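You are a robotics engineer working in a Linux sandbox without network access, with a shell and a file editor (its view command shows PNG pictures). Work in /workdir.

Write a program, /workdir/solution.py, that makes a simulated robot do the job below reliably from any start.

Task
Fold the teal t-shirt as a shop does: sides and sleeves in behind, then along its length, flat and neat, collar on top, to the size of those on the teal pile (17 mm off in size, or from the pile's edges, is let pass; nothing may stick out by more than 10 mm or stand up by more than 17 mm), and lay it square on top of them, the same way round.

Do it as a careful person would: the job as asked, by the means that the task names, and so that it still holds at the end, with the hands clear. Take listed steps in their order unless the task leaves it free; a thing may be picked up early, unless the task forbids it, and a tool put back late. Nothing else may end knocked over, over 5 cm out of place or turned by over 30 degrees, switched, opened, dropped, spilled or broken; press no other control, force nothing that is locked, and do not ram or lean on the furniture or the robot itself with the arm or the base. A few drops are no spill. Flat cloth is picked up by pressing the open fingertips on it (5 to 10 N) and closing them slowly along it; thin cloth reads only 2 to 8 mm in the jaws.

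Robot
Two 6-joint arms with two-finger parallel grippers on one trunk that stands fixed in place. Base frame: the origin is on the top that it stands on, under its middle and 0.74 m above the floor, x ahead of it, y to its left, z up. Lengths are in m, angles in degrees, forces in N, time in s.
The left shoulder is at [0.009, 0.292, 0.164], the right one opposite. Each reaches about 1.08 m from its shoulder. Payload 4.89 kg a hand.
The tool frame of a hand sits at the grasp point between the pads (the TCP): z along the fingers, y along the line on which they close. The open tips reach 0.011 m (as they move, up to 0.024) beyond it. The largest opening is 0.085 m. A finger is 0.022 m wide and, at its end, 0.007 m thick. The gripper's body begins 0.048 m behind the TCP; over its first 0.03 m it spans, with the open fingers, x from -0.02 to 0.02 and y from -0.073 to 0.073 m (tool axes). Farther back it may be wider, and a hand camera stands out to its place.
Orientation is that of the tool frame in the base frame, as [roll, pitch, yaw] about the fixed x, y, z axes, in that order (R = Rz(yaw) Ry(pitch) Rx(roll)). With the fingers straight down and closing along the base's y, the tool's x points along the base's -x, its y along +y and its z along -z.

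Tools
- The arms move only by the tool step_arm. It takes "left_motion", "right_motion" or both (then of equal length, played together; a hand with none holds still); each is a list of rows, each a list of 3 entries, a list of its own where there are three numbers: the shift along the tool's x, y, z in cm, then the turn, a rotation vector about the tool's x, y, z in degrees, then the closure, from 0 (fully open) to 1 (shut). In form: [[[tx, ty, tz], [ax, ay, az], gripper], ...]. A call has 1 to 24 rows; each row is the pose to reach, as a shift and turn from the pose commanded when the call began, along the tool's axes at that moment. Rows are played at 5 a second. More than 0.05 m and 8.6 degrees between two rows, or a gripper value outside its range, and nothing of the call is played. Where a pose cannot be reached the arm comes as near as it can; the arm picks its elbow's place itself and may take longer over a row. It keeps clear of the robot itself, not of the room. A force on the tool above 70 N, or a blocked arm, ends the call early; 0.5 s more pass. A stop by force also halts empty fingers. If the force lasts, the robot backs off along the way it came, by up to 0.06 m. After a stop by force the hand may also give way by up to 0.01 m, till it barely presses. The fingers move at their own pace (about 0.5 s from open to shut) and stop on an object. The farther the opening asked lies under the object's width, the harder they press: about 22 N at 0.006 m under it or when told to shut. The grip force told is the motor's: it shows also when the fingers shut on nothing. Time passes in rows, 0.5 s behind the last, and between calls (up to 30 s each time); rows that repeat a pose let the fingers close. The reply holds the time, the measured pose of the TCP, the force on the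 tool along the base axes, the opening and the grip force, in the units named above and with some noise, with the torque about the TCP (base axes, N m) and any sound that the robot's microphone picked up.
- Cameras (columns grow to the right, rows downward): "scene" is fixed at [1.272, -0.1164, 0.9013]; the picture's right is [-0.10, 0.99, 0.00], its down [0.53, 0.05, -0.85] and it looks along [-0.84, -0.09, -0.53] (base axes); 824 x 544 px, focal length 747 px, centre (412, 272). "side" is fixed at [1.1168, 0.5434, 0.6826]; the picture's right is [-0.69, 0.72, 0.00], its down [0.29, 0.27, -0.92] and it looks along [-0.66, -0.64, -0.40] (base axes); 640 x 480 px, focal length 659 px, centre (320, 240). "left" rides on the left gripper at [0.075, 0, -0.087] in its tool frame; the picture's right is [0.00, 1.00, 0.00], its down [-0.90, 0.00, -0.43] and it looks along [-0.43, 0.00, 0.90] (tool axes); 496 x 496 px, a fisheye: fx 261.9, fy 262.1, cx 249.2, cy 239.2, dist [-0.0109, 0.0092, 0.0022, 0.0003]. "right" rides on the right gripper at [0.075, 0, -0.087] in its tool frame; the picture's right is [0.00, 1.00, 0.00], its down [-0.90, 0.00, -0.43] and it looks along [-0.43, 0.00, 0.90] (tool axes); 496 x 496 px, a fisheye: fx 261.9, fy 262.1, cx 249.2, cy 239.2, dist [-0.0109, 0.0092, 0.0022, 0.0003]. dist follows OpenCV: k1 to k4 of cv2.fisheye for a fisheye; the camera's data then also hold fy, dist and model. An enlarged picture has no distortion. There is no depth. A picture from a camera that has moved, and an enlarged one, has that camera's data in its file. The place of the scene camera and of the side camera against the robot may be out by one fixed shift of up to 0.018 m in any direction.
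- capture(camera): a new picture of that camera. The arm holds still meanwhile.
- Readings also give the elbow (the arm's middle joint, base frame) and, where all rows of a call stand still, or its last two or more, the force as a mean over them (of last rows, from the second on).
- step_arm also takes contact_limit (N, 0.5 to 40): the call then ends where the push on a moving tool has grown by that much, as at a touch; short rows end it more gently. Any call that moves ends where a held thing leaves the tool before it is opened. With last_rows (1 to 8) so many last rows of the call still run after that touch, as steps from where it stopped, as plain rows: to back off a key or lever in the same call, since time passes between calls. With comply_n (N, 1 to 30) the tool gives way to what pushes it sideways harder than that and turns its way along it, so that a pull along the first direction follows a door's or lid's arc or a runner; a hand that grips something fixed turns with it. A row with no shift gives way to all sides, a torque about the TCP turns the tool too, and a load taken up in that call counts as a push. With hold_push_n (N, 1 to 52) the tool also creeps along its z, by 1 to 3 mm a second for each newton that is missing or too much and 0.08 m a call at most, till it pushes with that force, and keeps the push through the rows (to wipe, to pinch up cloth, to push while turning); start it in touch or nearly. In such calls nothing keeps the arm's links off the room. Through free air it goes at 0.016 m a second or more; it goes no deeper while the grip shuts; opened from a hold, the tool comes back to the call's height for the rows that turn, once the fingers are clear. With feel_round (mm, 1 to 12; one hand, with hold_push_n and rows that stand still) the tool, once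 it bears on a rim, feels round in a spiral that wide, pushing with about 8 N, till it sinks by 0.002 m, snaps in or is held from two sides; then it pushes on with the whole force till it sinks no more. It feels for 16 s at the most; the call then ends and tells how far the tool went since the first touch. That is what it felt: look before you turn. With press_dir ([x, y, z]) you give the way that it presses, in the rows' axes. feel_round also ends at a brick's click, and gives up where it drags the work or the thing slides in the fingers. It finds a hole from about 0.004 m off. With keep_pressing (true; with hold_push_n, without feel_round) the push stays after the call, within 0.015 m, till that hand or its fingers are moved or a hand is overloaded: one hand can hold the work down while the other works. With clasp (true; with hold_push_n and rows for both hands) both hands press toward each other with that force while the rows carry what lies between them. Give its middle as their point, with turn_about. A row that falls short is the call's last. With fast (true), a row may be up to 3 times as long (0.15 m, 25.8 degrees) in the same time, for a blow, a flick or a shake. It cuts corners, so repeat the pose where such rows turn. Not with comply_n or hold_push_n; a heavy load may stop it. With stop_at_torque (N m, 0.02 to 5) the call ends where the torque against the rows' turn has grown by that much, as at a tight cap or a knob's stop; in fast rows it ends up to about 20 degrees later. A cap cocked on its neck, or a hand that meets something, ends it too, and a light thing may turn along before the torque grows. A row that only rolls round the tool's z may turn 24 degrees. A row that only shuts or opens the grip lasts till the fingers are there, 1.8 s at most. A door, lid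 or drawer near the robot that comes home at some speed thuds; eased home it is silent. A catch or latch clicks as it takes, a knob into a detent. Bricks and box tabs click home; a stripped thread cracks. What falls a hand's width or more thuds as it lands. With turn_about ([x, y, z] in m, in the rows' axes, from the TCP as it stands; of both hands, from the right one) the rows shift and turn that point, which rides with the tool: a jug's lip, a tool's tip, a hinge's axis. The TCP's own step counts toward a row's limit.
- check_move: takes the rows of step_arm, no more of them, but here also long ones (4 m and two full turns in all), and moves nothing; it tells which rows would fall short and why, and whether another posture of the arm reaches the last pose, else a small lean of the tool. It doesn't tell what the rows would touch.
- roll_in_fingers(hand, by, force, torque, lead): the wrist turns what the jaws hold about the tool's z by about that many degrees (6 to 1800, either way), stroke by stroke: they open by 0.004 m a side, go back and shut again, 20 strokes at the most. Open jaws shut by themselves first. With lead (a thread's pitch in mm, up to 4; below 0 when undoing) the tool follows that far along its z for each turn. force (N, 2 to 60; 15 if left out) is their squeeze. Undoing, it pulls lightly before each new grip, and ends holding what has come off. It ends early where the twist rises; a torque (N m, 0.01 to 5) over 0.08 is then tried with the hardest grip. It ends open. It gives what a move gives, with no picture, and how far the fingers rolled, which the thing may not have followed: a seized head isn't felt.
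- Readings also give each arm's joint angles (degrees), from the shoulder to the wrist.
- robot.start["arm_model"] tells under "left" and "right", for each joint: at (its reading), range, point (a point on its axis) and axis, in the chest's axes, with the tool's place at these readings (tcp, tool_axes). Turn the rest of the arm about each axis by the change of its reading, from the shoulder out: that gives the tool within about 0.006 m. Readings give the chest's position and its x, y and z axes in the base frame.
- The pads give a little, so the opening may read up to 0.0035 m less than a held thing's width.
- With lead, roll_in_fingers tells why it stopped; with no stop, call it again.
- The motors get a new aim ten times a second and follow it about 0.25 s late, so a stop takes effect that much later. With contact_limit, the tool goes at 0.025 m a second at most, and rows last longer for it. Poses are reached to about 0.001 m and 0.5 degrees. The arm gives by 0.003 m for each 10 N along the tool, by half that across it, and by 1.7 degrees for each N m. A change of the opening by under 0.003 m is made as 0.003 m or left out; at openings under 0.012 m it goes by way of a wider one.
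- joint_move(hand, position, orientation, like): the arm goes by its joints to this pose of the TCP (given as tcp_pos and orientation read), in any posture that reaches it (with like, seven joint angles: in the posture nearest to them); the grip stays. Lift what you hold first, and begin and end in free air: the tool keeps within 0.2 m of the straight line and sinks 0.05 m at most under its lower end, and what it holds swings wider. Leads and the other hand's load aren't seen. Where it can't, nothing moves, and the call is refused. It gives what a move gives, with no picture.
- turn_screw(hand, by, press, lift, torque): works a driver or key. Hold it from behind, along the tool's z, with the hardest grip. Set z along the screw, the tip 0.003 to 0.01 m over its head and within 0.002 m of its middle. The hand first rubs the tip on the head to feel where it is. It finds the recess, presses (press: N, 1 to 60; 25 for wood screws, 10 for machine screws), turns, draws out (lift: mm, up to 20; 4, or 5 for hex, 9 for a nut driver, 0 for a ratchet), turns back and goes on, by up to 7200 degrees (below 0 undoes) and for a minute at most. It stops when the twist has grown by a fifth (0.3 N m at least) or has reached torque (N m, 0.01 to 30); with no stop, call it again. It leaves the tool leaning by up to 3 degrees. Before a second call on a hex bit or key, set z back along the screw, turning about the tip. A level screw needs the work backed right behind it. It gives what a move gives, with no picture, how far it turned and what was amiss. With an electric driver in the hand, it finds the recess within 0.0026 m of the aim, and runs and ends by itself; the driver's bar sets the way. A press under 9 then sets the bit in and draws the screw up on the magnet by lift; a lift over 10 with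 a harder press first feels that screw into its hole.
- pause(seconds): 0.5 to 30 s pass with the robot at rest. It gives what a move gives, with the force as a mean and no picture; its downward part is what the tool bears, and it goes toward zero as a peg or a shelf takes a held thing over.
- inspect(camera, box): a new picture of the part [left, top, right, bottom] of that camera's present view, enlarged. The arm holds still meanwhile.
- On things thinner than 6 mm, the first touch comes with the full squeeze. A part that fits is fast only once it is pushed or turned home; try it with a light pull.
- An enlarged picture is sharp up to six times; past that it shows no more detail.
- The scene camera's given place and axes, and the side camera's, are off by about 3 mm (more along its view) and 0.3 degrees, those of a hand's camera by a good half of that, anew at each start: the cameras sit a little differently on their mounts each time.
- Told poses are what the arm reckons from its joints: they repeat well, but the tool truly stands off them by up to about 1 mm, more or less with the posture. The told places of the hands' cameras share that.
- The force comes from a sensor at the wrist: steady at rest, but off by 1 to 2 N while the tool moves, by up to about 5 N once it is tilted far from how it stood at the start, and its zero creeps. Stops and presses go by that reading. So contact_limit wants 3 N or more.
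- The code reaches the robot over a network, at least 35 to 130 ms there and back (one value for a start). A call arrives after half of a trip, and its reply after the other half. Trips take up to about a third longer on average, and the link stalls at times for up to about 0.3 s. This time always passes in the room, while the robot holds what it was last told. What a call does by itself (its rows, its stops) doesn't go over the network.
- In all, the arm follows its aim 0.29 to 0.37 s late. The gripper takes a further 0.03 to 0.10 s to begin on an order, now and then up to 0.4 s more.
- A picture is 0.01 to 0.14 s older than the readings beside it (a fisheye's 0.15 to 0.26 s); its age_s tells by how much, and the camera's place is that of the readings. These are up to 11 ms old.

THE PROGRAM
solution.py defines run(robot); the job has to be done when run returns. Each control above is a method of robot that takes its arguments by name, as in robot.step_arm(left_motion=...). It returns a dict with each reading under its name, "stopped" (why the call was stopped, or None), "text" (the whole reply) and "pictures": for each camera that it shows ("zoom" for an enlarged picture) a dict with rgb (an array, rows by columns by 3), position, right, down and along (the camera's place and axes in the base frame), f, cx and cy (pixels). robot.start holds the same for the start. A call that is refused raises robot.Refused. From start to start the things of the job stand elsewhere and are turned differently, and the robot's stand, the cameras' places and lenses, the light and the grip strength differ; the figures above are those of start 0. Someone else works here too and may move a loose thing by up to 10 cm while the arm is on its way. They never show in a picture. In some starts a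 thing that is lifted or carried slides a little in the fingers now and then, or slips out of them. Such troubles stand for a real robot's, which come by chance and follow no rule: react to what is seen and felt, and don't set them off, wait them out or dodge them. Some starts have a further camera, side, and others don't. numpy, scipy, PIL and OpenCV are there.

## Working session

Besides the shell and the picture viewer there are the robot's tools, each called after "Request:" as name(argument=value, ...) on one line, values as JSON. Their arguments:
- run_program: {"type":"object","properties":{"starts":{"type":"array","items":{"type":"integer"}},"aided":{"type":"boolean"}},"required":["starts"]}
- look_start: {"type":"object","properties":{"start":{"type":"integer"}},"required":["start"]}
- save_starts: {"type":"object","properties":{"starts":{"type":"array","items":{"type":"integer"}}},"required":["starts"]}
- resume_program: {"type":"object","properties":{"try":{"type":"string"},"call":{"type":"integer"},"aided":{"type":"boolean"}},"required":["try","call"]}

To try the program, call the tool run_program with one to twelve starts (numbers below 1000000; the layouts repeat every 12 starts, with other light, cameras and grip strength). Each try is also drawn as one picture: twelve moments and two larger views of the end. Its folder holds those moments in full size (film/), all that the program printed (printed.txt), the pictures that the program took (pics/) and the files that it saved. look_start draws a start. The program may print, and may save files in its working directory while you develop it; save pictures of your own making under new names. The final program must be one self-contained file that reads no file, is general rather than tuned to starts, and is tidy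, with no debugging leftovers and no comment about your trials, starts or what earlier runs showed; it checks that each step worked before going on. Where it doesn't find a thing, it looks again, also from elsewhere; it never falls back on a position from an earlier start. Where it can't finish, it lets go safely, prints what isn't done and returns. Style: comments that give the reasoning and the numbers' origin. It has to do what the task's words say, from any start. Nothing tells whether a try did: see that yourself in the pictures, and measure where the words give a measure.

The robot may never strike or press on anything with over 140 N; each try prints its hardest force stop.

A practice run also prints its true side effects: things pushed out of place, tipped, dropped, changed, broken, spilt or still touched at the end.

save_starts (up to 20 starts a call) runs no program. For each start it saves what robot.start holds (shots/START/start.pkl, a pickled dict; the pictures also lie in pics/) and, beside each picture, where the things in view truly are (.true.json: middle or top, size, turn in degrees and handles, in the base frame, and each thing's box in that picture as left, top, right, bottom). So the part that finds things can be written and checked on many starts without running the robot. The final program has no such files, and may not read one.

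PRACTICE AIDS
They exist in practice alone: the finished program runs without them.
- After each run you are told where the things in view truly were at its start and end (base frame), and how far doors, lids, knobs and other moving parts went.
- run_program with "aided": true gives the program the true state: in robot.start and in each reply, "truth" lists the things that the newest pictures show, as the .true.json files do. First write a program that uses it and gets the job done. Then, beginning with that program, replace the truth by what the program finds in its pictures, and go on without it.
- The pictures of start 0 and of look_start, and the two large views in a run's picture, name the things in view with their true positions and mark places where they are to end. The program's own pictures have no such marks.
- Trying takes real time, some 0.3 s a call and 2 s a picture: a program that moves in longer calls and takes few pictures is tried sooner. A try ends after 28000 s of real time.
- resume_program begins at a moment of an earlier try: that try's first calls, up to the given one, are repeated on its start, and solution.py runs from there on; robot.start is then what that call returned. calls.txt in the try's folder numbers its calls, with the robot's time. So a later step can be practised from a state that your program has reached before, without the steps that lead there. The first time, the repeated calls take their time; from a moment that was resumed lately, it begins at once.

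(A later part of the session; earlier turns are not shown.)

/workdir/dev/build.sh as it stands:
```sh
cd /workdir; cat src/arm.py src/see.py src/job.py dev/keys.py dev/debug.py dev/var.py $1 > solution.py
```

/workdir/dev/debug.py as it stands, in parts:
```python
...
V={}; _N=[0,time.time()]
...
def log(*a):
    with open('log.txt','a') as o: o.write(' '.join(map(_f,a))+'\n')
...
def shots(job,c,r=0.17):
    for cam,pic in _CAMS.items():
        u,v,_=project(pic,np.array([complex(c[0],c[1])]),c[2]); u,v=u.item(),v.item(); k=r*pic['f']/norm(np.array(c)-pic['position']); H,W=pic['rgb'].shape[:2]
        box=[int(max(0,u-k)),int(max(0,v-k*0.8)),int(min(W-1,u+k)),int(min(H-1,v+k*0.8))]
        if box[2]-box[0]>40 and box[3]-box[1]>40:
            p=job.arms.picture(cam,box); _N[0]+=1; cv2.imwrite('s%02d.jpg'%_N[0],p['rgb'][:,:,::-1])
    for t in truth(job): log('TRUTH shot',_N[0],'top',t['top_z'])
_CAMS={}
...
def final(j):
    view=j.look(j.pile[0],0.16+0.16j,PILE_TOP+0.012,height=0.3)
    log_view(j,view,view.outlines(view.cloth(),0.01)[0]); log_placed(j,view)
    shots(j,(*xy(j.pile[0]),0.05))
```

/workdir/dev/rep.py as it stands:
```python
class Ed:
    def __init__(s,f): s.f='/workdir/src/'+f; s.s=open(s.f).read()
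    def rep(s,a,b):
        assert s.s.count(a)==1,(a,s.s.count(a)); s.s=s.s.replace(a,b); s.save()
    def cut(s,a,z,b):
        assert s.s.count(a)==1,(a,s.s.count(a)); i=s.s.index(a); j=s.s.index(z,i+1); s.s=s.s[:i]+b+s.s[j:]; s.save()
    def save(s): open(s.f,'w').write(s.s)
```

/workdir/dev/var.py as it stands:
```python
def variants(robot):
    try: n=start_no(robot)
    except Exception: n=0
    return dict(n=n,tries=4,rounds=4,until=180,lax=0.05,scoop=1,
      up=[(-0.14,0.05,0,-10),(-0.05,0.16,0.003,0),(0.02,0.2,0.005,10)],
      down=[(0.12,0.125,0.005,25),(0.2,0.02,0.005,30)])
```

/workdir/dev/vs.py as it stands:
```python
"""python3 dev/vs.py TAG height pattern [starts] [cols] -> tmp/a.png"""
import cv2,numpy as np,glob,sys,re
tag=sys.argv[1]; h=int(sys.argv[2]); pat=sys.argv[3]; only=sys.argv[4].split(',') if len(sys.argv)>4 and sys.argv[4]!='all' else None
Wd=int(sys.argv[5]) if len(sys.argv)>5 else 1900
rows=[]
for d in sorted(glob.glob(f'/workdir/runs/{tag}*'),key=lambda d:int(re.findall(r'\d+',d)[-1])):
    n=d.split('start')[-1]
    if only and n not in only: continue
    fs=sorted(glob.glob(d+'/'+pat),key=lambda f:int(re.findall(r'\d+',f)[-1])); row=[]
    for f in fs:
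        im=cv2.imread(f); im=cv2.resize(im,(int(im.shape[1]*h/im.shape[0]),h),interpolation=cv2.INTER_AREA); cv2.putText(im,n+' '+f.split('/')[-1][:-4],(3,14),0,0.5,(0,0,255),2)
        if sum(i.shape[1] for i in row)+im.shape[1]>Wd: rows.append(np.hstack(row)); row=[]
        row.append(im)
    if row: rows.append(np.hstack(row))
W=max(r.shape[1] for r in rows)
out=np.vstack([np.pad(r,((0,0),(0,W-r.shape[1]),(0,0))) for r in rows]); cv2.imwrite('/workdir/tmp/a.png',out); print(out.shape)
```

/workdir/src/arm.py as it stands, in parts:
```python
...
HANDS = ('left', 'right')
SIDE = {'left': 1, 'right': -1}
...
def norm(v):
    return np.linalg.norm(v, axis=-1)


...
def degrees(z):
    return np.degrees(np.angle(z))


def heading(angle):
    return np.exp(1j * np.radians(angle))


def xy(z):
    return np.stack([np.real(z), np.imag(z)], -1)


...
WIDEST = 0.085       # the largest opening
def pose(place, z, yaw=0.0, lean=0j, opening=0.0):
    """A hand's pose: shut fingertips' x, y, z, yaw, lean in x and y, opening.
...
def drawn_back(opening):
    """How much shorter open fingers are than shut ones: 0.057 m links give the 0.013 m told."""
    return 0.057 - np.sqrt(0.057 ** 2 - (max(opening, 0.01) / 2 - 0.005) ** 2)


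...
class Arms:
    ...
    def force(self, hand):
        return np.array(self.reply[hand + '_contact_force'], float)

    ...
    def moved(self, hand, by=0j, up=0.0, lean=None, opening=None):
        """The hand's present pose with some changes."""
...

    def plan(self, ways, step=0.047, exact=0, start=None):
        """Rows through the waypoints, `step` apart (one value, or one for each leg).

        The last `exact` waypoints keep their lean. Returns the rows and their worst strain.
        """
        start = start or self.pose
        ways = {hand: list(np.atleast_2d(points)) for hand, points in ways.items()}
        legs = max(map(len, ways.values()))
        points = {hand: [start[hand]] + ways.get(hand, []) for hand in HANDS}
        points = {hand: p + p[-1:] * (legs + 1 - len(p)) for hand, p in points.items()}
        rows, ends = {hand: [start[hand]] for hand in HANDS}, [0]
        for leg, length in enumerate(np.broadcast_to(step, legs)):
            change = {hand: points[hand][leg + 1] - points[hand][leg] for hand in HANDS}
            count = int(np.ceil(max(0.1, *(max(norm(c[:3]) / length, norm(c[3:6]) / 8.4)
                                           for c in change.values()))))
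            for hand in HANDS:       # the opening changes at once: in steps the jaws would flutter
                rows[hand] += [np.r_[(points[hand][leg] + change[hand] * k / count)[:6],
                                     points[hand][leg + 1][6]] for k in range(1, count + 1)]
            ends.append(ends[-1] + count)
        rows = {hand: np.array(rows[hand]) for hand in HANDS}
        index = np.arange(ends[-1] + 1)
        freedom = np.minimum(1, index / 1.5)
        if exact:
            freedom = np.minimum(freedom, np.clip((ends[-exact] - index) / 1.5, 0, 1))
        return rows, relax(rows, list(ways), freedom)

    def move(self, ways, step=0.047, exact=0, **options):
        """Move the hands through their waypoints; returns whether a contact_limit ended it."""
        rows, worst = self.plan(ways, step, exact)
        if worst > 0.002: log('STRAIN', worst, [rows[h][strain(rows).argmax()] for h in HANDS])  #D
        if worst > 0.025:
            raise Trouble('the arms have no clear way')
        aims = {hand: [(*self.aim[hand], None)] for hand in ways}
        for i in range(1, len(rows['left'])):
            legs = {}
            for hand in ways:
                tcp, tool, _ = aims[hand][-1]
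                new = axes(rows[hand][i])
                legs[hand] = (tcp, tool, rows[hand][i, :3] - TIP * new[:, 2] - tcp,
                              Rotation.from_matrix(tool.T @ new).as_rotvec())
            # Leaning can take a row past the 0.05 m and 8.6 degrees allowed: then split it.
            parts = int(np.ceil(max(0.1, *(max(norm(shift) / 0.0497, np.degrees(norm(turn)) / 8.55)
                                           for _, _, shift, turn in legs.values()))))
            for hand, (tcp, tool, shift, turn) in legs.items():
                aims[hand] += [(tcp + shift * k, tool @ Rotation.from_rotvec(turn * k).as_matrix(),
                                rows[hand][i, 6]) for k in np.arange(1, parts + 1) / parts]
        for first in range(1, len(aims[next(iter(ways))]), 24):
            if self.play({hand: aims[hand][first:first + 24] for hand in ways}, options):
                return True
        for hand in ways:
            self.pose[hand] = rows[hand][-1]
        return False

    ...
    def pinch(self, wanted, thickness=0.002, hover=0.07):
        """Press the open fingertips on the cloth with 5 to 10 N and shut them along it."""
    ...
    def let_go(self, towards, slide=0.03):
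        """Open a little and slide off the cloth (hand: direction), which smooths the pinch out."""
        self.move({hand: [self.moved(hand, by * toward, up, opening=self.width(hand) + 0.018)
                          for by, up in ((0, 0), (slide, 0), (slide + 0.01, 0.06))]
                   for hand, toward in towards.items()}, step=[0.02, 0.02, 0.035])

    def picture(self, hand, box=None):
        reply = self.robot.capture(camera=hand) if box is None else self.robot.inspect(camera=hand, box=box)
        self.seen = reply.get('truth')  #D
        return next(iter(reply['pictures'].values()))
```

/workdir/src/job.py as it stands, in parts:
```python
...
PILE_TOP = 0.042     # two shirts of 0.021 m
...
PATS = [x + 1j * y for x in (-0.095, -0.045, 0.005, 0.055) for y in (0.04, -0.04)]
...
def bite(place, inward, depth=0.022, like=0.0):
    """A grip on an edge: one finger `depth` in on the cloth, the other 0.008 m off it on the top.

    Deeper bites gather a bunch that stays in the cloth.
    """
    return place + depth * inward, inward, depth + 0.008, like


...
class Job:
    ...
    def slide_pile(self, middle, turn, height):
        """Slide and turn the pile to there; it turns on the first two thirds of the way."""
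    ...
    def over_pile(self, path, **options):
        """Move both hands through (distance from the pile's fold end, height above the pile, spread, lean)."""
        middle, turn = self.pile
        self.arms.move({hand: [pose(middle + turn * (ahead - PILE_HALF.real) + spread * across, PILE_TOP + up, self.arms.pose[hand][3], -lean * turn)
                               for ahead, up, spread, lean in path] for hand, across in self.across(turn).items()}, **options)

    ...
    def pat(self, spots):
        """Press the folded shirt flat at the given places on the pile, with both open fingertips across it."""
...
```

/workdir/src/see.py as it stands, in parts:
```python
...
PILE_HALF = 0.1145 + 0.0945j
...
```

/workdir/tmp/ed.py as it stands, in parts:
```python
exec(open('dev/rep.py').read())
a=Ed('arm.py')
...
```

View /workdir/tmp/a.png

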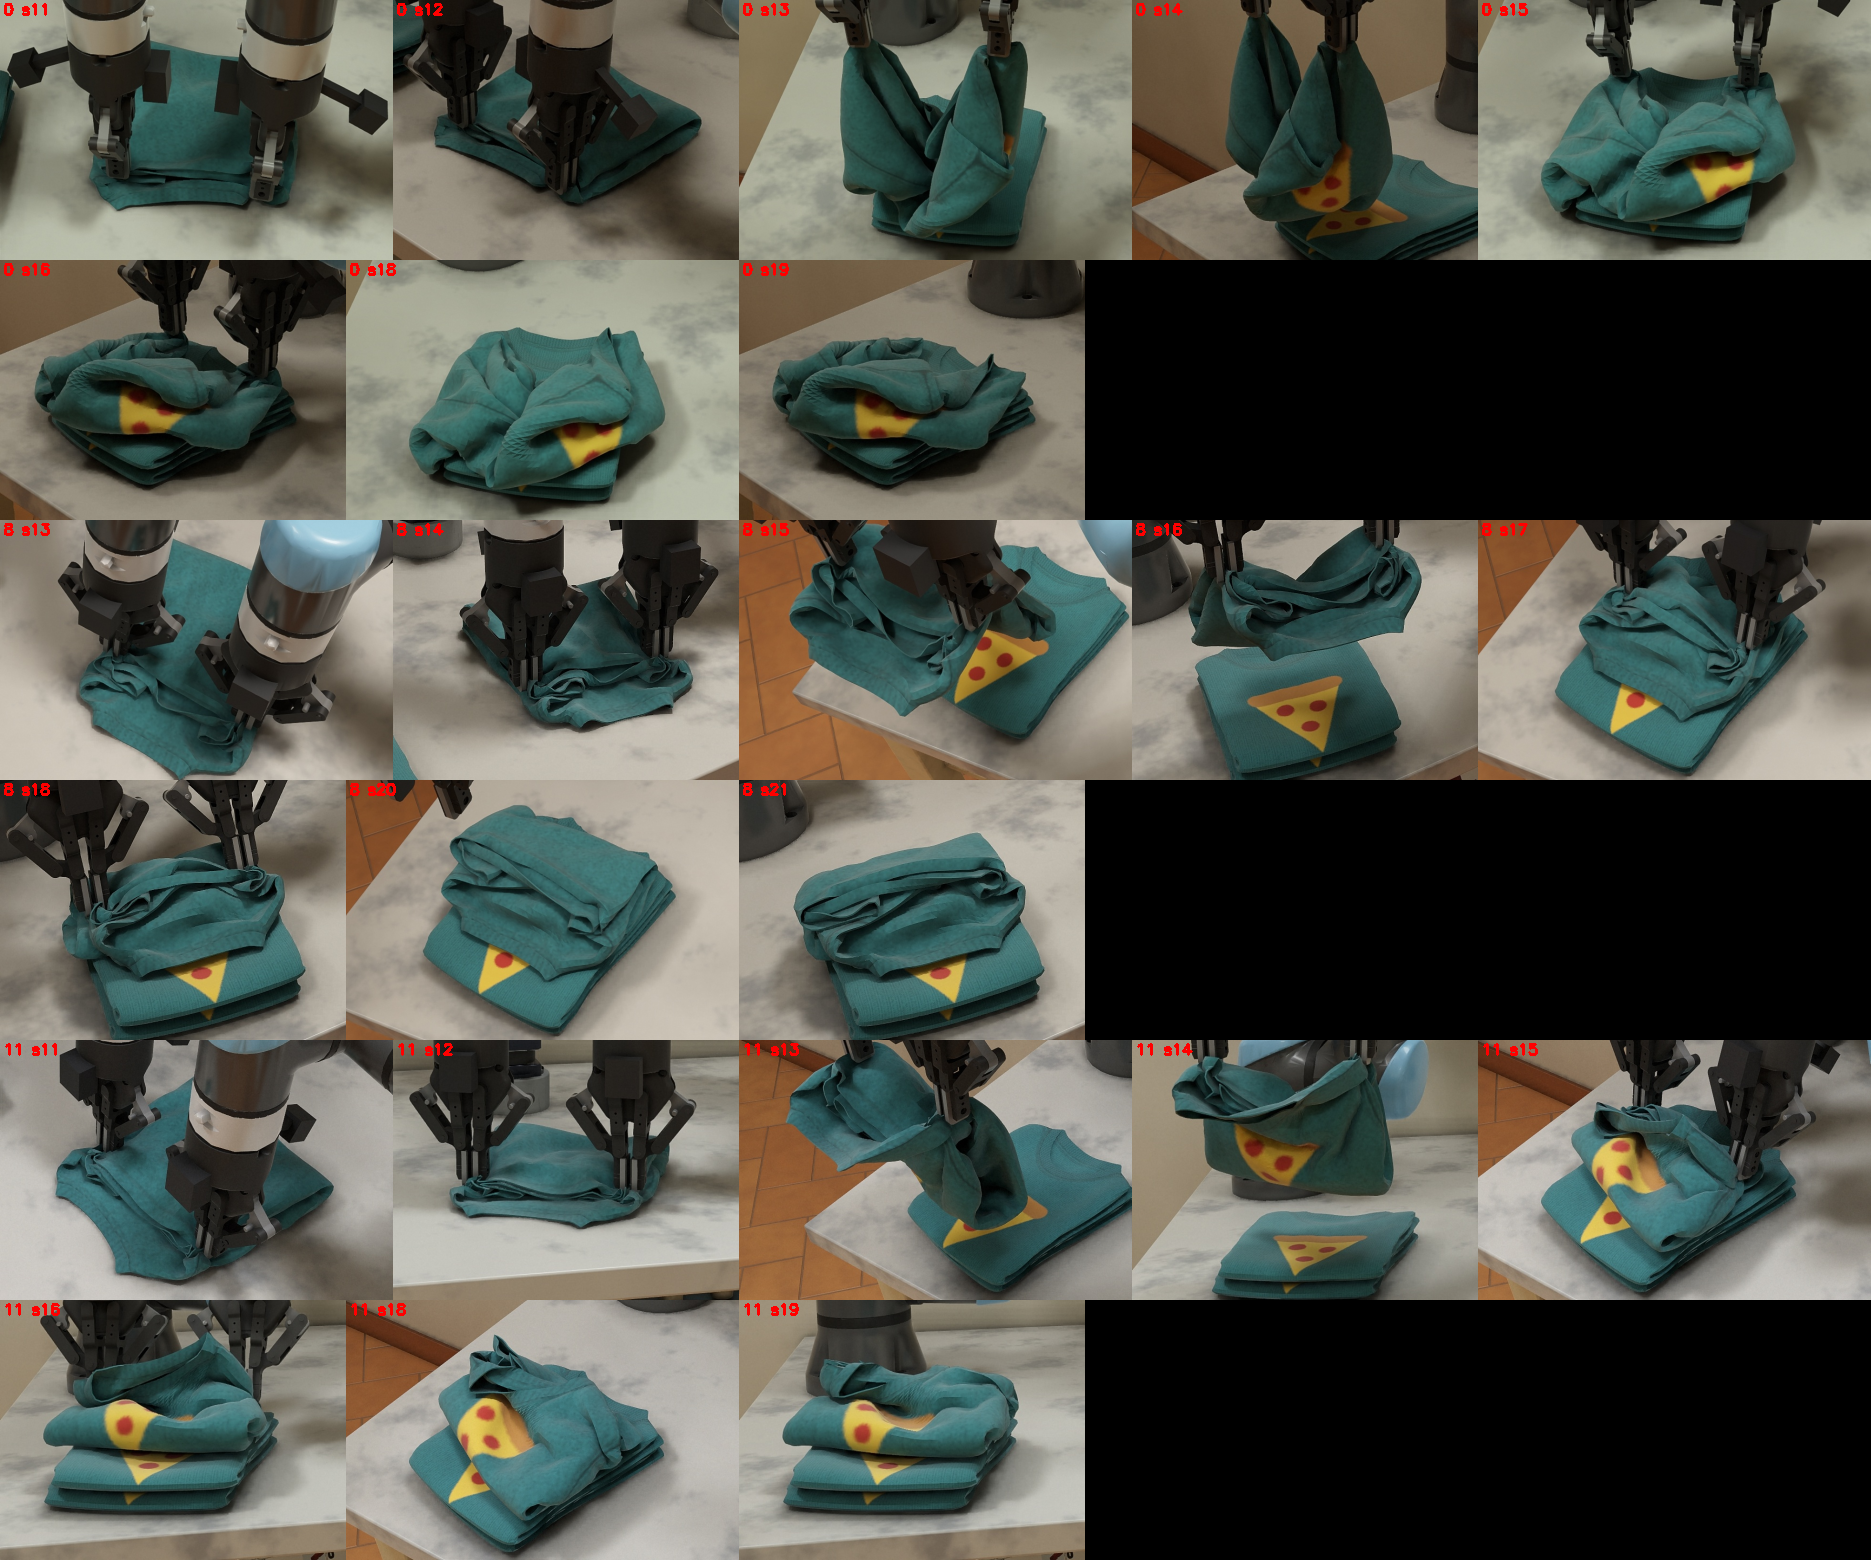

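```bash
cd /workdir && sed -n 110,125p runs/022_start0/calls.txt; grep -nE 'shift|pile|EDGES packet' runs/022_start0/log.txt | cut -c1-200
cat > dev/x1.py <<'EOF'
def setup(robot,pile,front=0.56,cams=('scene','side')):
    V.update(variants(robot)); V['scoop']=1
    j=Job(robot); j.pile=j.home=pile; j.front=front
    for c in cams:
        try: _CAMS[c]=j.arms.picture(c)
        except robot.Refused: pass
    return j
def run(robot):
    try: go(robot)
    except Exception: log(traceback.format_exc())
def go(robot):
    j=setup(robot,(0.38-0.281j,-1+0j)); a=j.arms
    fold,turn=0.227+0.013j,heading(-8.5); G=0.066
    shots(j,(*xy(fold+turn*0.11),0.02))
    a.pinch({h:bite(fold+1j*turn*SIDE[h]*G,turn,0.022,degrees(turn)-90*SIDE[h]) for h in HANDS},0.006)
    shots(j,(*xy(fold+turn*0.11),0.02))
    a.move({h:[a.moved(h,turn*s,z) for s,z in ((0.02,0.07),(0.09,0.18),(0.17,0.30))] for h in HANDS},step=0.03)
    m,t=j.pile
    def P(h,s,z,lean=0): return pose(m+t*(s-PILE_HALF.real)-1j*t*SIDE[h]*(G+0.002),PILE_TOP+z,-90*SIDE[h],lean*t)
    a.move({h:[P(h,0.245,0.27)]*4 for h in HANDS},step=0.035)
    shots(j,a.pose['left'][:3]/2+a.pose['right'][:3]/2-[0,0,0.11],0.2)
    a.move({h:[P(h,0.245,0.21),P(h,0.2,0.19),P(h,0.11,0.12,10)] for h in HANDS},step=0.02)
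    shots(j,(*xy(m),0.08),0.2)
    a.move({h:[P(h,0.012,0.012,25)] for h in HANDS},step=0.02)
    shots(j,(*xy(m),0.05))
    a.let_go(dict.fromkeys(HANDS,-t),0.02)
    final(j)
    j.pat(PATS)
    final(j)
EOF
sh dev/build.sh dev/x1.py; cat dev/fake.py
```

```text
110 208.3 s step_arm
111 209.5 s step_arm
112 213.2 s step_arm
113 213.3 s capture
114 213.4 s inspect
115 217.3 s step_arm
116 217.5 s capture
117 217.6 s inspect
118 221.5 s step_arm
119 222.4 s step_arm
120 223.4 s step_arm
121 225.2 s step_arm
122 226.6 s step_arm
123 227.5 s step_arm
124 228.5 s step_arm
125 230.5 s step_arm
131:EDGES packet 0.376+0.111j -177.3 sides -98/95 -96/95 -96/98 -95/95 -94/93 ends 0/204 0/218 -1/213 0/228 1/212
132:shift 0.000+0.000j
142:pile 0.382-0.289j 178.9 (((0.379 -0.288 0.031) 178.0) ((0.370 -0.286 0.010) 177.0))
145:EDGES packet 0.227+0.013j -8.475 sides -96/93 -93/94 -96/96 -95/95 -93/92 ends 1/207 0/221 -2/218 0/232 2/216
166:pile 0.379-0.291j 179.5 (((0.379 -0.288 0.031) 178.0) ((0.369 -0.286 0.010) 177.0))
168:FINAL top 0.109 corners (-0.097+0.111j -0.066-0.101j 0.091-0.080j 0.059+0.091j) own (-0.011+0.102j -0.005+0.027j -0.027+0.000j -0.023-0.062j) pile moved -0.000-0.003j
"""kinematic stand-in for the robot: checks that the code runs and that rows are legal"""
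import pickle,sys,numpy as np,os
from scipy.spatial.transform import Rotation as Rot
class Fake:
    class Refused(Exception): pass
    def __init__(s,n):
        s.start=pickle.load(open(f'/workdir/shots/{n}/start.pkl','rb')); s.state={k:v for k,v in s.start.items() if k!='pictures'}; s.state['stopped']=None; s.state['text']=''
    def step_arm(s,**k):
        n=0
        for h in('left','right'):
            rows=k.get(h+'_motion')
            if not rows: continue
            n=len(rows); assert 1<=n<=24
            a=np.array([[0,0,0]]+[r[0] for r in rows]); assert np.linalg.norm(np.diff(a,axis=0),axis=1).max()<=5.0001
            R=Rot.from_euler('xyz',s.state[h+'_orientation'],degrees=True)
            s.state[h+'_tcp_pos']=(np.array(s.state[h+'_tcp_pos'])+R.apply(np.array(rows[-1][0])/100)).tolist()
            s.state[h+'_orientation']=(R*Rot.from_rotvec(rows[-1][1],degrees=True)).as_euler('xyz',degrees=True).tolist()
            s.state[h+'_contact_force']=[0,0,7.]
        s.state['clock']+=0.2*n+0.6
        return dict(s.state)
    def capture(s,camera): return dict(pictures={camera:s.start['pictures'].get(camera)})
    def inspect(s,camera,box): return s.capture(camera)
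```

```bash
cd /workdir && sed -i 's/j=setup(robot,(0.38-0.281j,-1+0j))/j=setup(robot,(0.38-0.289j,heading(178.5)))/' dev/x1.py && sh dev/build.sh dev/x1.py && python3 -c "import solution"
```

```text
(no output)
```

Request:
resume_program(try="022_start0", call=115, aided=true)

```text
start 0: the program ran to its end; ended at 264 s after 34 calls; force stops 0; side effects: none; picture: runs/029_start0/film.png
truly, at the start (base frame, m): teal t-shirt middle [0.191, -0.082, 0.032], its own corners (two of the hem, then the upper outer ends) [[0.268, -0.042, 0.002], [0.2, -0.083, 0.002], [0.115, -0.002, 0.001], [0.268, -0.136, 0.001]], the middle of its top edge [0.097, -0.083, 0.002], 21% lying open; folded teal t-shirt middle [0.38, -0.281, 0.031], turned 90.0 degrees; folded teal t-shirt middle [0.37, -0.284, 0.01], turned 87.0 degrees
truly, at the end (base frame, m): teal t-shirt middle [0.378, -0.294, 0.05], its own corners (two of the hem, then the upper outer ends) [[0.339, -0.379, 0.002], [0.325, -0.204, 0.045], [0.333, -0.295, 0.046], [0.29, -0.329, 0.046]], the middle of its top edge [0.262, -0.269, 0.023], 36% lying open; folded teal t-shirt middle [0.383, -0.288, 0.031], turned 88.0 degrees; folded teal t-shirt middle [0.373, -0.285, 0.01], turned 86.0 degrees
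```

```bash
cd /workdir && python3 dev/vs.py 029 330 '[sv][0-9]*.jpg' all 1900 && grep -v '  step' runs/029_start0/log.txt | cut -c1-300 | tail -40
```

```text
(1320, 1878, 3)
TRUTH shot 2 top 0.040
pinched ((left 0.007 8.800) (right 0.004 7.700))
TRUTH shot 4 top 0.034
TRUTH shot 6 top 0.327
TRUTH shot 8 top 0.176
TRUTH shot 10 top 0.077
TRUTH view 11 t 244.3 ((0.339 -0.379 0.002) (0.328 -0.207 0.048) (0.334 -0.296 0.050) (0.290 -0.329 0.046)) (0.261 -0.268 0.025) top 0.077 open 0.360 rect (0.211 0.238)
EDGES placed 0.497-0.292j 178.0 sides -101/89 -102/101 -108/119 -115/116 -115/110 ends -1/226 -1/225 0/224 3/230 7/223
FINAL top 0.077 corners (-0.108-0.095j 0.102-0.119j 0.101+0.120j -0.101+0.089j) own (0.041+0.092j 0.058-0.079j 0.049+0.010j 0.092+0.044j) pile moved -0.003-0.001j
TRUTH shot 13 top 0.077
TRUTH view 14 t 263.1 ((0.339 -0.379 0.002) (0.325 -0.204 0.045) (0.333 -0.295 0.046) (0.290 -0.329 0.046)) (0.262 -0.269 0.023) top 0.071 open 0.360 rect (0.213 0.233)
EDGES placed 0.497-0.292j 178.0 sides -101/91 -104/102 -108/118 -115/116 -114/106 ends 0/225 0/226 -1/223 2/230 7/223
FINAL top 0.071 corners (-0.107-0.095j 0.105-0.117j 0.101+0.116j -0.099+0.090j) own (0.041+0.092j 0.061-0.082j 0.050+0.009j 0.092+0.044j) pile moved -0.003-0.001j
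TRUTH shot 16 top 0.071
```

View /workdir/tmp/a.png

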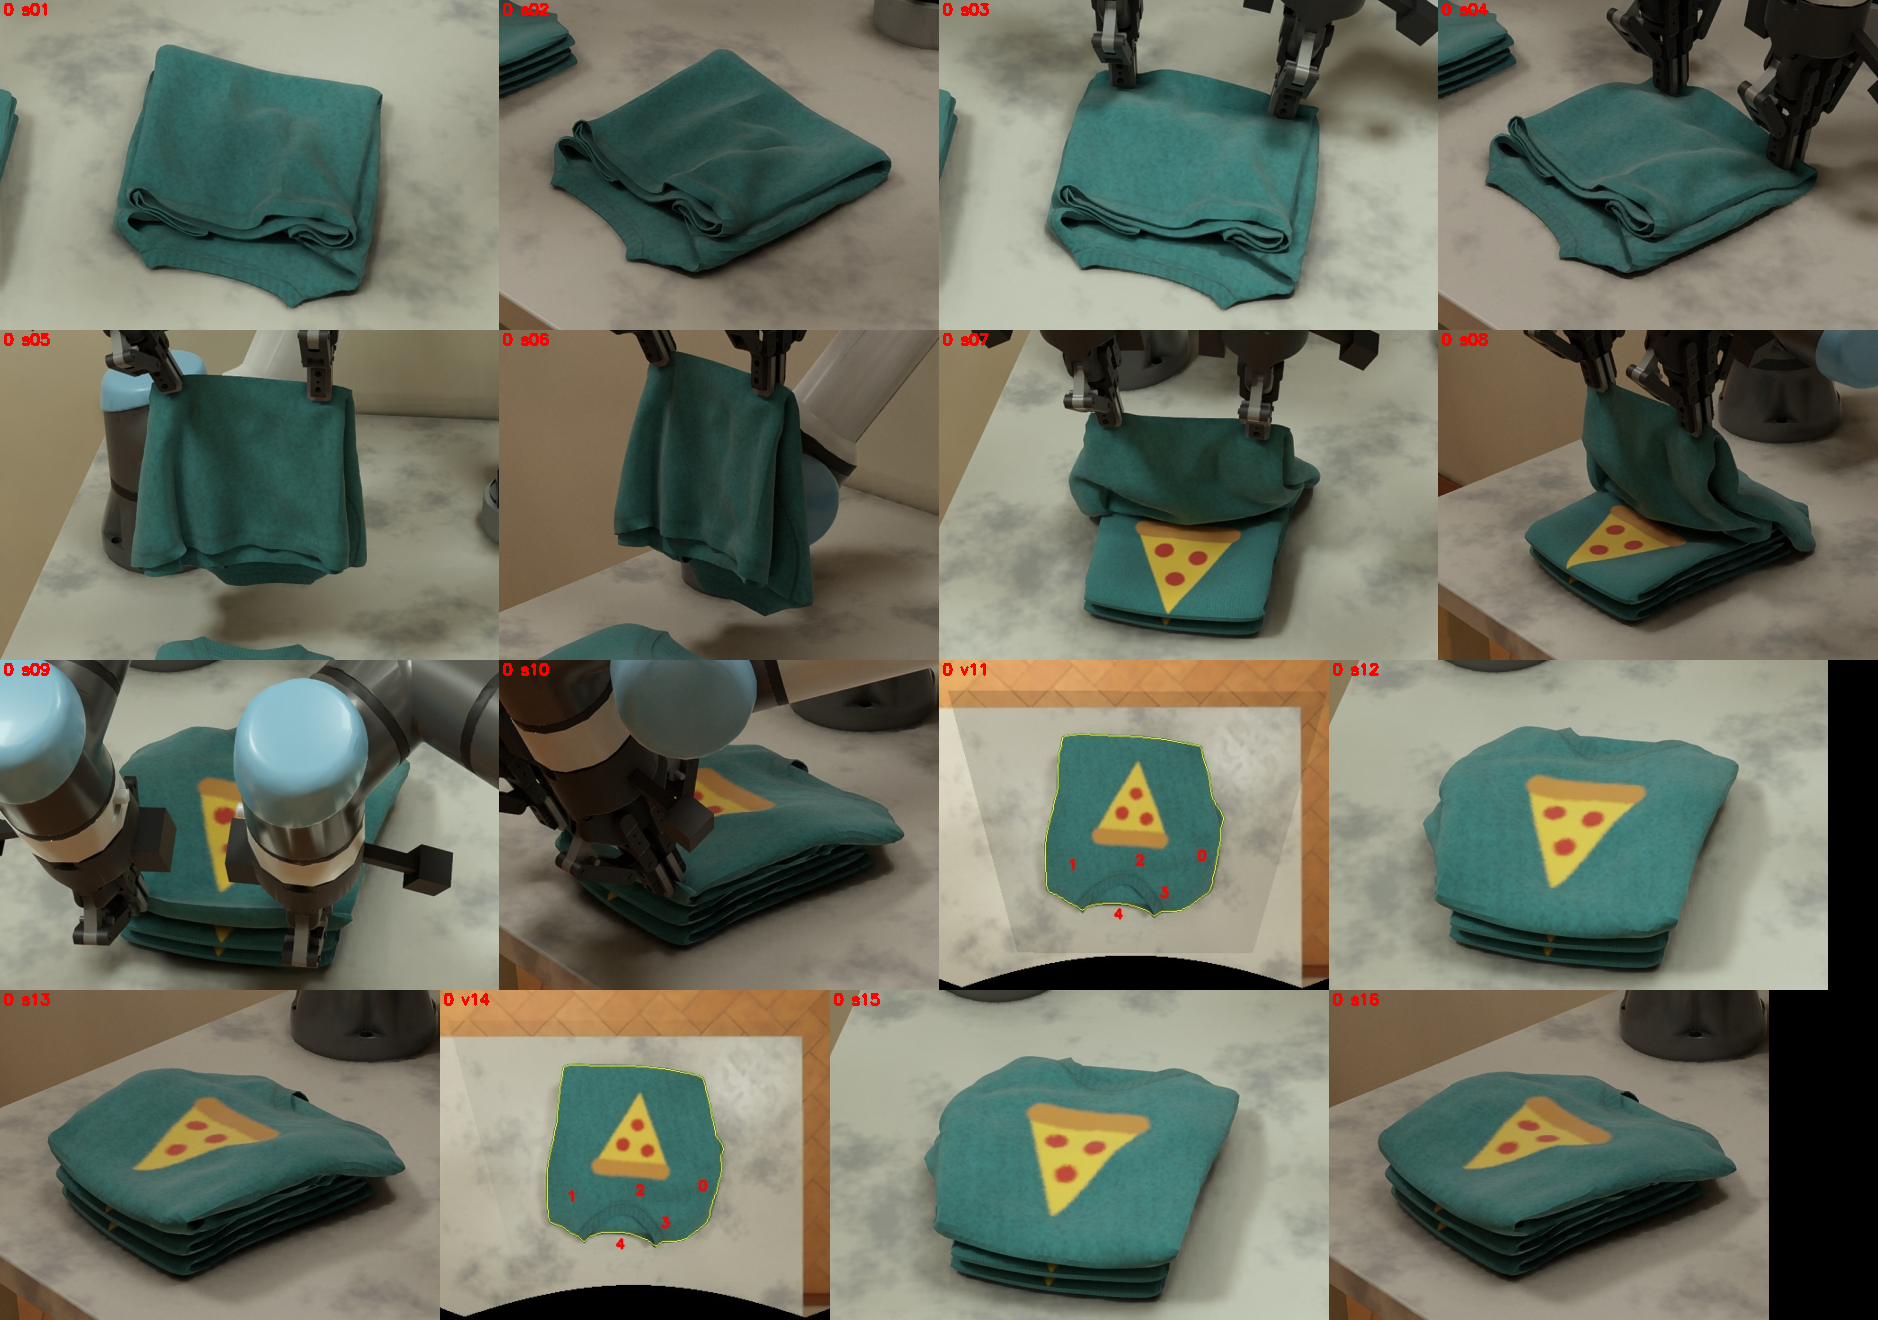

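```bash
cd /workdir && python3 dev/vs.py 024 330 '[sv][0-9]*.jpg' all 1900 && grep -v '  step' runs/024_start0/log.txt | cut -c1-300 | tail; sed -n '/^def setup/,$p' runs/024_start0/solution.py; tail -30 runs/024_start0/calls.txt | tr '\n' ';'
```

```text
(660, 1831, 3)
TRUTH view 1 t 177.6 ((0.519 0.140 0.012) (0.509 0.068 0.018) (0.201 0.137 0.014) (0.204 0.072 0.009)) (0.101 0.117 0.002) top 0.037 open 0.540 rect (0.171 0.434)
EDGES strip 0.516+0.108j -179.7 sides -92/91 -94/94 -96/95 -96/97 -95/98 -97/97 -96/97 -96/98 -96/96 -95/93 ends -13/407 -10/419 -8/414 -8/426 -8/413
TRUTH shot 3 top 0.037
STRAIN 0.003 ((0.127 0.181 0.005 -89.7 -0.107 18.0 0.000) (0.126 0.031 0.003 100.3 -2.154 11.8 0.000))
pinched ((left 0.004 6.900) (right 0.003 8.000))
TRUTH shot 5 top 0.095
TRUTH view 6 t 198.6 ((0.583 0.135 -0.010) (0.562 0.054 0.018) (0.450 0.150 0.005) (0.474 0.106 0.017)) (0.556 0.136 0.015) top 0.038 open 0.310 rect (0.200 0.195)
EDGES packet 0.365+0.135j -9.037 sides -92/104 -94/115 -95/119 -94/119 -93/104 ends 3/214 0/213 -1/201 0/198 0/195
TRUTH shot 8 top 0.038
def setup(robot,pile,front=0.56,cams=('scene','side')):
    V.update(variants(robot)); V['scoop']=1
    j=Job(robot); j.pile=pile; j.front=front
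    for c in cams:
        try: _CAMS[c]=j.arms.picture(c)
        except robot.Refused: pass
    return j
def see_strip(j,origin,turn):
    j.shirt_at=origin+0.21*turn
    _,outline=j.look_at_shirt()
    origin,turn,off=outline.fit(STRIP,tangents(STRIP),origin,turn,(0.04,0.03,0.02,0.012,0.012))
    log_edges('strip',outline,origin,turn)
    return origin,turn,outline
def edge_at(outline,origin,turn,across,top=True):
    L=(outline.points-origin)/turn; r=L.real[np.abs(L.imag-across)<0.004]
    return r.max() if top else r.min()
def mid(j,dz=0): return j.arms.pose['left'][:3]/2+j.arms.pose['right'][:3]/2-[0,0,dz]
def run(robot):
    try: go(robot)
    except Exception: log(traceback.format_exc())
def go(robot):
    j=setup(robot,(0.38-0.281j,-1+0j)); a=j.arms
    o,t,outline=see_strip(j,0.517+0.11j,-1+0j)
    shots(j,(*xy(o+0.21*t),0.01),0.25)
    G=0.075
    hem=edge_at(outline,o,t,0,False); top=((outline.points-o)/t).real.max()
    E={h:edge_at(outline,o,t,own(h,G*1j).imag) for h in HANDS}
    a.pinch({h:bite(o+t*(E[h]+own(h,G*1j)),-t,0.024,like=-90.*SIDE[h]) for h in HANDS},0.004)
    # neck ends 0.015 beyond the hem
    goals={h:o+t*(hem-0.015+(top-E[h])+0.012+own(h,G*1j)) for h in HANDS}
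    shift={h:g-a.place(h) for h,g in goals.items()}
    a.move({h:[a.moved(h,p*by,up) for p,up in((0.2,0.075),(0.5,0.08))] for h,by in shift.items()},step=0.028)
    shots(j,mid(j,0.05),0.2)
    a.move({h:[a.moved(h,p*by,up) for p,up in((0.25,0.0),(0.5,-0.072))] for h,by in shift.items()},step=0.028)
    a.let_go(dict.fromkeys(HANDS,-t),0.018)
    j.look_at_packet(o+0.2*t,-t)
    shots(j,(0.42,0.11,0.02))
83 156.2 s capture;84 156.2 s inspect;85 159.9 s step_arm;86 160.9 s step_arm;87 162.0 s step_arm;88 164.4 s step_arm;89 167.6 s step_arm;90 169.6 s step_arm;91 173.0 s step_arm;92 173.1 s capture;93 173.2 s capture;94 177.6 s step_arm;95 177.7 s capture;96 177.8 s inspect;97 178.2 s inspect;98 178.3 s inspect;99 182.9 s step_arm;100 183.9 s step_arm;101 184.9 s step_arm;102 186.7 s step_arm;103 189.3 s step_arm;104 189.4 s inspect;105 189.5 s inspect;106 192.1 s step_arm;107 193.8 s step_arm;108 198.6 s step_arm;109 198.7 s capture;110 198.8 s inspect;111 199.0 s inspect;112 199.2 s inspect;
```

View /workdir/tmp/a.png

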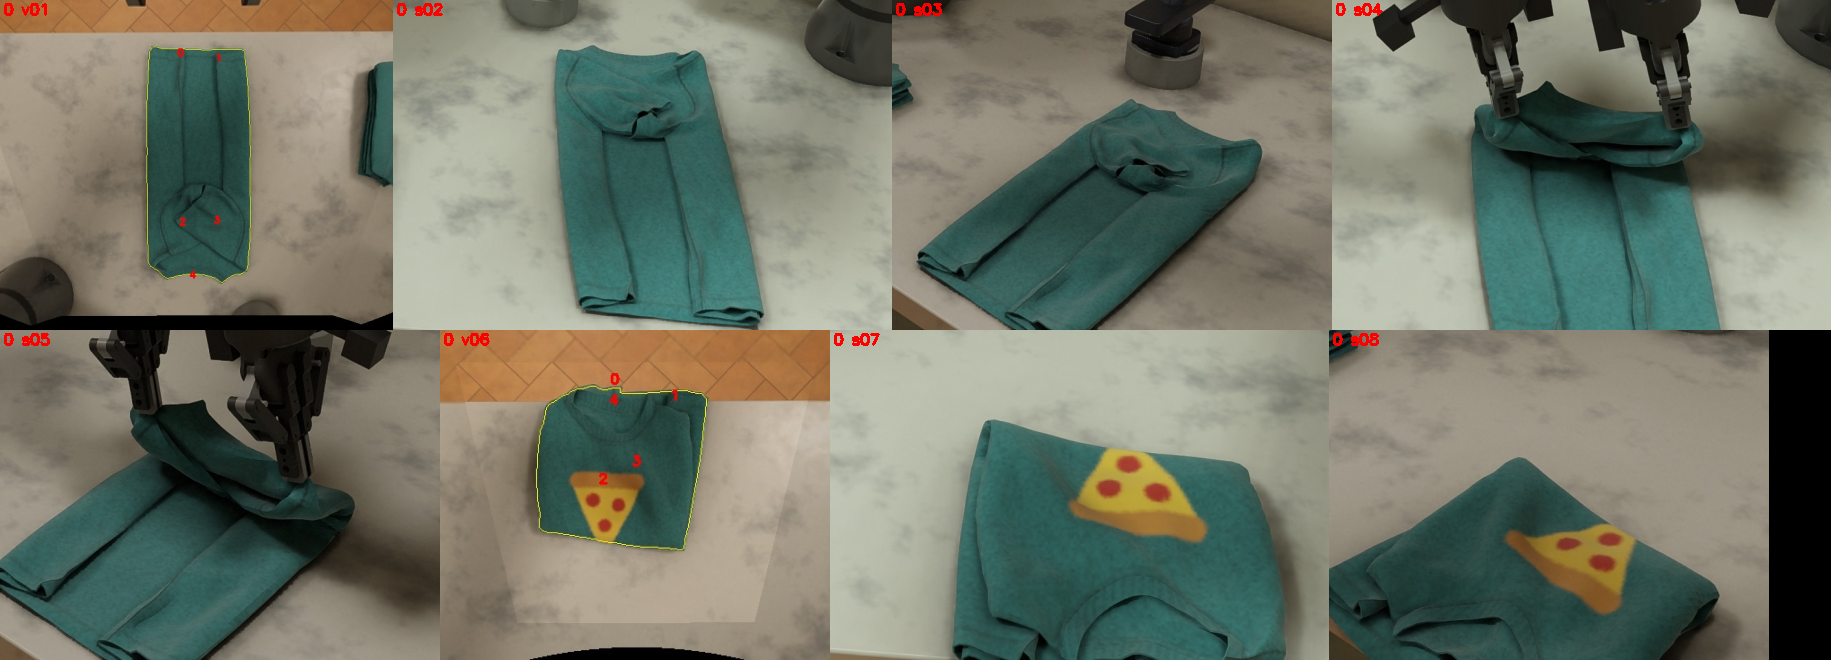

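```bash
cd /workdir && python3 - <<'EOF'
exec(open('dev/rep.py').read())
a=Ed('arm.py')
a.rep("def plan(self, ways, step=0.047, exact=0, start=None):","def plan(self, ways, step=0.047, exact=0, pace=1):")
a.rep("        start = start or self.pose\n","        start = self.pose\n")
a.rep("norm(c[3:6]) / 8.4)","norm(c[3:6]) / 8.4 / pace)")
a.rep("        rows, worst = self.plan(ways, step, exact)\n","        pace = 3 if options.get('fast') else 1\n        rows, worst = self.plan(ways, step, exact, pace)\n")
a.rep("max(norm(shift) / 0.0497, np.degrees(norm(turn)) / 8.55)\n","max(norm(shift) / 0.0497, np.degrees(norm(turn)) / 8.55) / pace\n")
EOF
cat > dev/x0.py <<'EOF'
def setup(robot,pile,front=0.56,cams=('scene','side'),shut=False):
    V.update(variants(robot)); V['scoop']=1
    j=Job(robot); j.pile=j.home=pile; j.front=front
    if shut:
        for h in HANDS: j.arms.pose[h][6]=0
    for c in cams:
        try: _CAMS[c]=j.arms.picture(c)
        except robot.Refused: pass
    return j
def run(robot):
    try: go(robot)
    except Exception: log(traceback.format_exc())
EOF
cat > dev/g.py <<'EOF'
def go(robot):
    j=setup(robot,(0.446-0.082j,heading(-83)),shut=True); a=j.arms; j.home=(0.38-0.281j,-1)
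    G=0.078
    j.over_pile([(-0.2,0.0,G,-10),(-0.14,0.045,G,-10)],step=0.025)
    j.over_pile([(-0.05,0.145,G,0),(0.085,0.16,G,15),(0.19,0.07,G,30),(0.205,0.035,G,30),(0.205,0.035,G,30)],step=0.148,fast=True)
    shots(j,(*xy(j.pile[0]),0.05))
    j.over_pile([(0.215,0.018,G,30)],step=0.02)
    a.let_go(dict.fromkeys(HANDS,j.pile[1]),0.018)
    final(j)
EOF
cat > dev/x.sh <<'EOF'
cd /workdir; cat dev/x0.py dev/g.py > dev/x1.py; sh dev/build.sh dev/x1.py; python3 -c "import solution"
EOF
cat > dev/r.sh <<'EOF'
cd /workdir; python3 dev/vs.py $1 ${2:-330} '[sv][0-9]*.jpg' all 1900; grep -v '  step' runs/$1_start*/log.txt | grep -v 'TRUTH' | cut -c1-300 | tail -20
EOF
sh dev/x.sh
```

```text
(no output)
```

Request:
resume_program(try="028_start0", call=137, aided=true)

```text
start 0: the program ran to its end; ended at 267 s after 13 calls; force stops 0; side effects: shirt pile was pushed out of place; picture: runs/030_start0/film.png
truly, at the start (base frame, m): teal t-shirt middle [0.191, -0.082, 0.032], its own corners (two of the hem, then the upper outer ends) [[0.268, -0.042, 0.002], [0.2, -0.083, 0.002], [0.115, -0.002, 0.001], [0.268, -0.136, 0.001]], the middle of its top edge [0.097, -0.083, 0.002], 21% lying open; folded teal t-shirt middle [0.38, -0.281, 0.031], turned 90.0 degrees; folded teal t-shirt middle [0.37, -0.284, 0.01], turned 87.0 degrees
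truly, at the end (base frame, m): teal t-shirt middle [0.448, -0.074, 0.056], its own corners (two of the hem, then the upper outer ends) [[0.489, -0.15, 0.052], [0.416, -0.153, 0.059], [0.419, -0.125, 0.057], [0.451, -0.081, 0.052]], the middle of its top edge [0.479, -0.194, 0.043], 30% lying open; folded teal t-shirt middle [0.445, -0.083, 0.031], turned -174.0 degrees; folded teal t-shirt middle [0.449, -0.095, 0.01], turned -176.0 degrees
```

```bash
cd /workdir && sh dev/r.sh 030 400; grep '  step' runs/030_start0/log.txt | cut -c1-220
```

```text
(800, 1611, 3)
EDGES placed 0.433+0.031j -84.0 sides -96/100 -94/101 -92/107 -90/110 -84/108 ends 8/217 7/222 0/227 0/222 0/232
FINAL top 0.082 corners (0.107+0.089j -0.106+0.095j -0.099-0.099j 0.108-0.082j) own (0.071+0.037j 0.067-0.036j 0.039-0.030j -0.001+0.006j) pile moved 0.001-0.001j
  step 6 t 256.7 real 162  err 0.004 (l (0.494 0.184 0.107) [-0.2, 0.4, -0.4] 0.0025) (r (0.335 0.163 0.107) [-0.3, 0.0, 0.6] 0.0040) top (0.099)
  step 5 t 258.7 real 172  err 0.004 (l (0.535 -0.175 0.094) [-1.5, -0.3, 1.3] 0.0025) (r (0.381 -0.195 0.095) [2.6, 1.7, 0.7] 0.0040) top (0.095)
  step 1 t 259.9 real 179  err 0.004 (l (0.536 -0.185 0.077) [-0.7, -0.4, 1.4] 0.0025) (r (0.383 -0.204 0.078) [2.2, 1.6, 0.9] 0.0044) top (0.082)
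  step 4 t 261.5 real 185  err 0.004 (l (0.538 -0.210 0.138) [-0.1, -0.1, 0.7] 0.0203) (r (0.385 -0.233 0.138) [2.1, 1.6, -0.1] 0.0224) top (0.081)
  step 21 t 266.5 real 187  err 0.004 (r (0.501 -0.082 0.321) [0.0, 0.0, 0.5] 0.0405) (l (0.421 0.499 0.321) [0.2, -0.9, -0.1] 0.0405) top (0.082)
```

View /workdir/tmp/a.png

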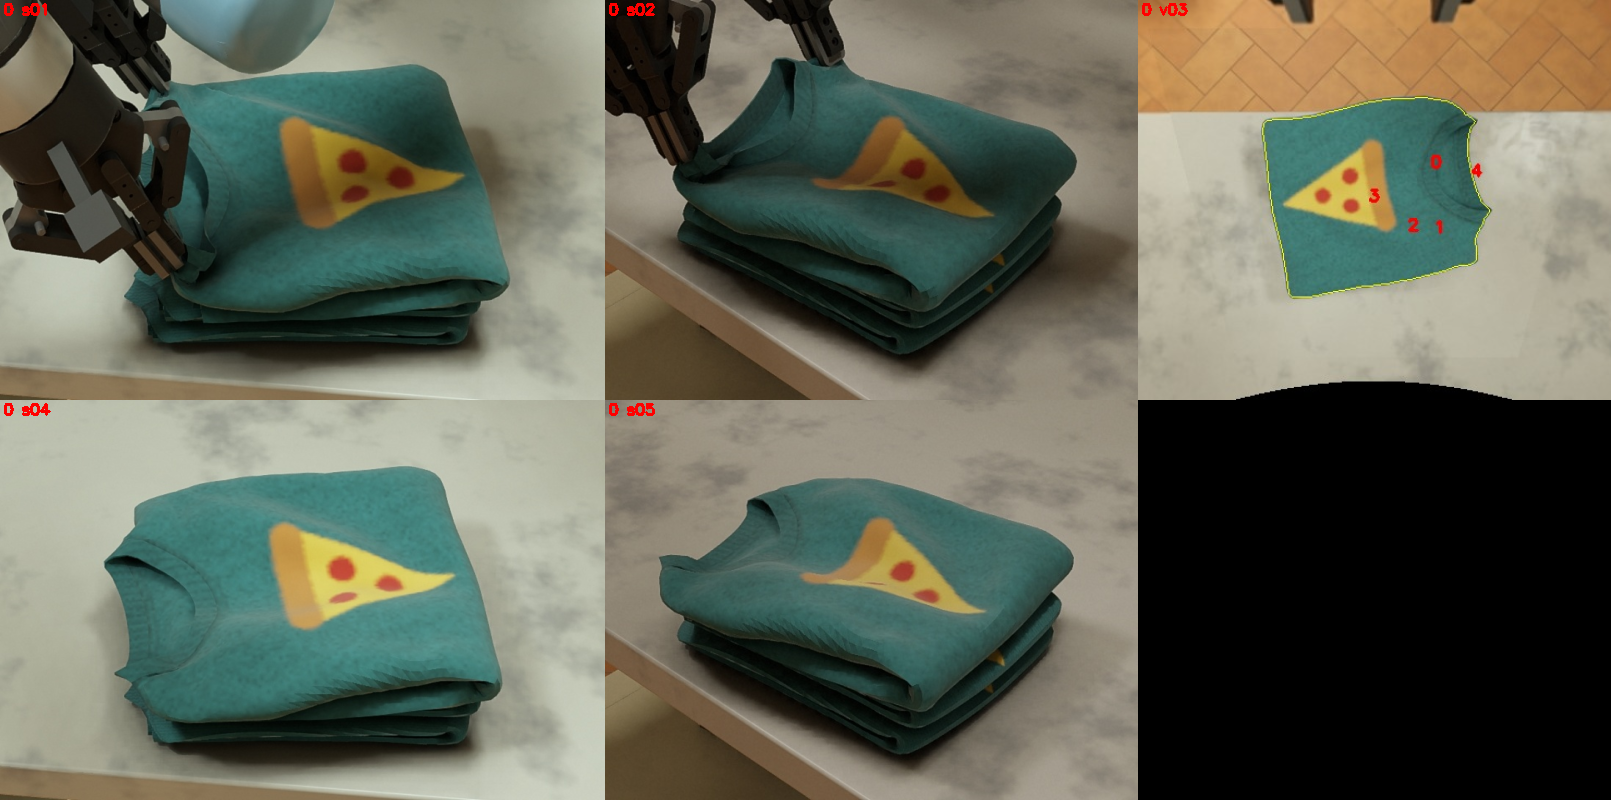

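```bash
cd /workdir && tail -8 runs/030_start0/calls.txt | tr '\n' ';'; cat > dev/g.py <<'EOF'
def pats(j,spots,up,turned=0,opening=WIDEST):
    middle,turn=j.pile; hand='left' if middle.imag>0 else 'right'
    yaw=(degrees(turn)+turned+90+20*SIDE[hand])%180-90-20*SIDE[hand]
    P=lambda s,u: pose(middle+turn*s,PILE_TOP+u-drawn_back(opening),yaw,opening=opening)
    j.arms.move({hand:[P(spots[0],0.09),P(spots[0],0.05)]})
    for s in spots:
        j.arms.move({hand:[P(s,0.05),P(s,up)]}); log('pat',s,j.arms.force(hand)[2])
        j.arms.move({hand:[P(s,0.05)]}); log('   top',[t['top_z'] for t in j.arms.reply['truth'] if t['name']=='teal t-shirt'])
def go(robot):
    j=setup(robot,(0.446-0.082j,heading(-83.5))); a=j.arms; j.home=(0.38-0.281j,-1)
    j.slide_pile(*j.home,PILE_TOP+0.02)
    final(j)
    pats(j,[x+1j*y for x in (-0.085,-0.03,0.025,0.075) for y in (0.03,-0.03)],0.012)
    final(j)
    pats(j,[x+1j*y for x in (-0.1,-0.055,0.0,0.05) for y in (0.04,0,-0.04)],0.007)
    final(j)
EOF
sh dev/x.sh
```

```text
143 258.9 s inspect;144 259.9 s step_arm;145 261.5 s step_arm;146 266.5 s step_arm;147 266.6 s capture;148 266.8 s inspect;149 266.9 s inspect;150 267.1 s inspect;
```

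Request:
resume_program(try="030_start0", call=146, aided=true)

```text
start 0: the program ran to its end; ended at 338 s after 67 calls; force stops 0; side effects: none; picture: runs/031_start0/film.png
truly, at the start (base frame, m): teal t-shirt middle [0.191, -0.082, 0.032], its own corners (two of the hem, then the upper outer ends) [[0.268, -0.042, 0.002], [0.2, -0.083, 0.002], [0.115, -0.002, 0.001], [0.268, -0.136, 0.001]], the middle of its top edge [0.097, -0.083, 0.002], 21% lying open; folded teal t-shirt middle [0.38, -0.281, 0.031], turned 90.0 degrees; folded teal t-shirt middle [0.37, -0.284, 0.01], turned 87.0 degrees
truly, at the end (base frame, m): teal t-shirt middle [0.392, -0.282, 0.053], its own corners (two of the hem, then the upper outer ends) [[0.311, -0.311, 0.051], [0.323, -0.241, 0.056], [0.345, -0.247, 0.054], [0.384, -0.285, 0.05]], the middle of its top edge [0.27, -0.294, 0.043], 31% lying open; folded teal t-shirt middle [0.384, -0.278, 0.031], turned 88.0 degrees; folded teal t-shirt middle [0.375, -0.275, 0.01], turned 87.0 degrees
```

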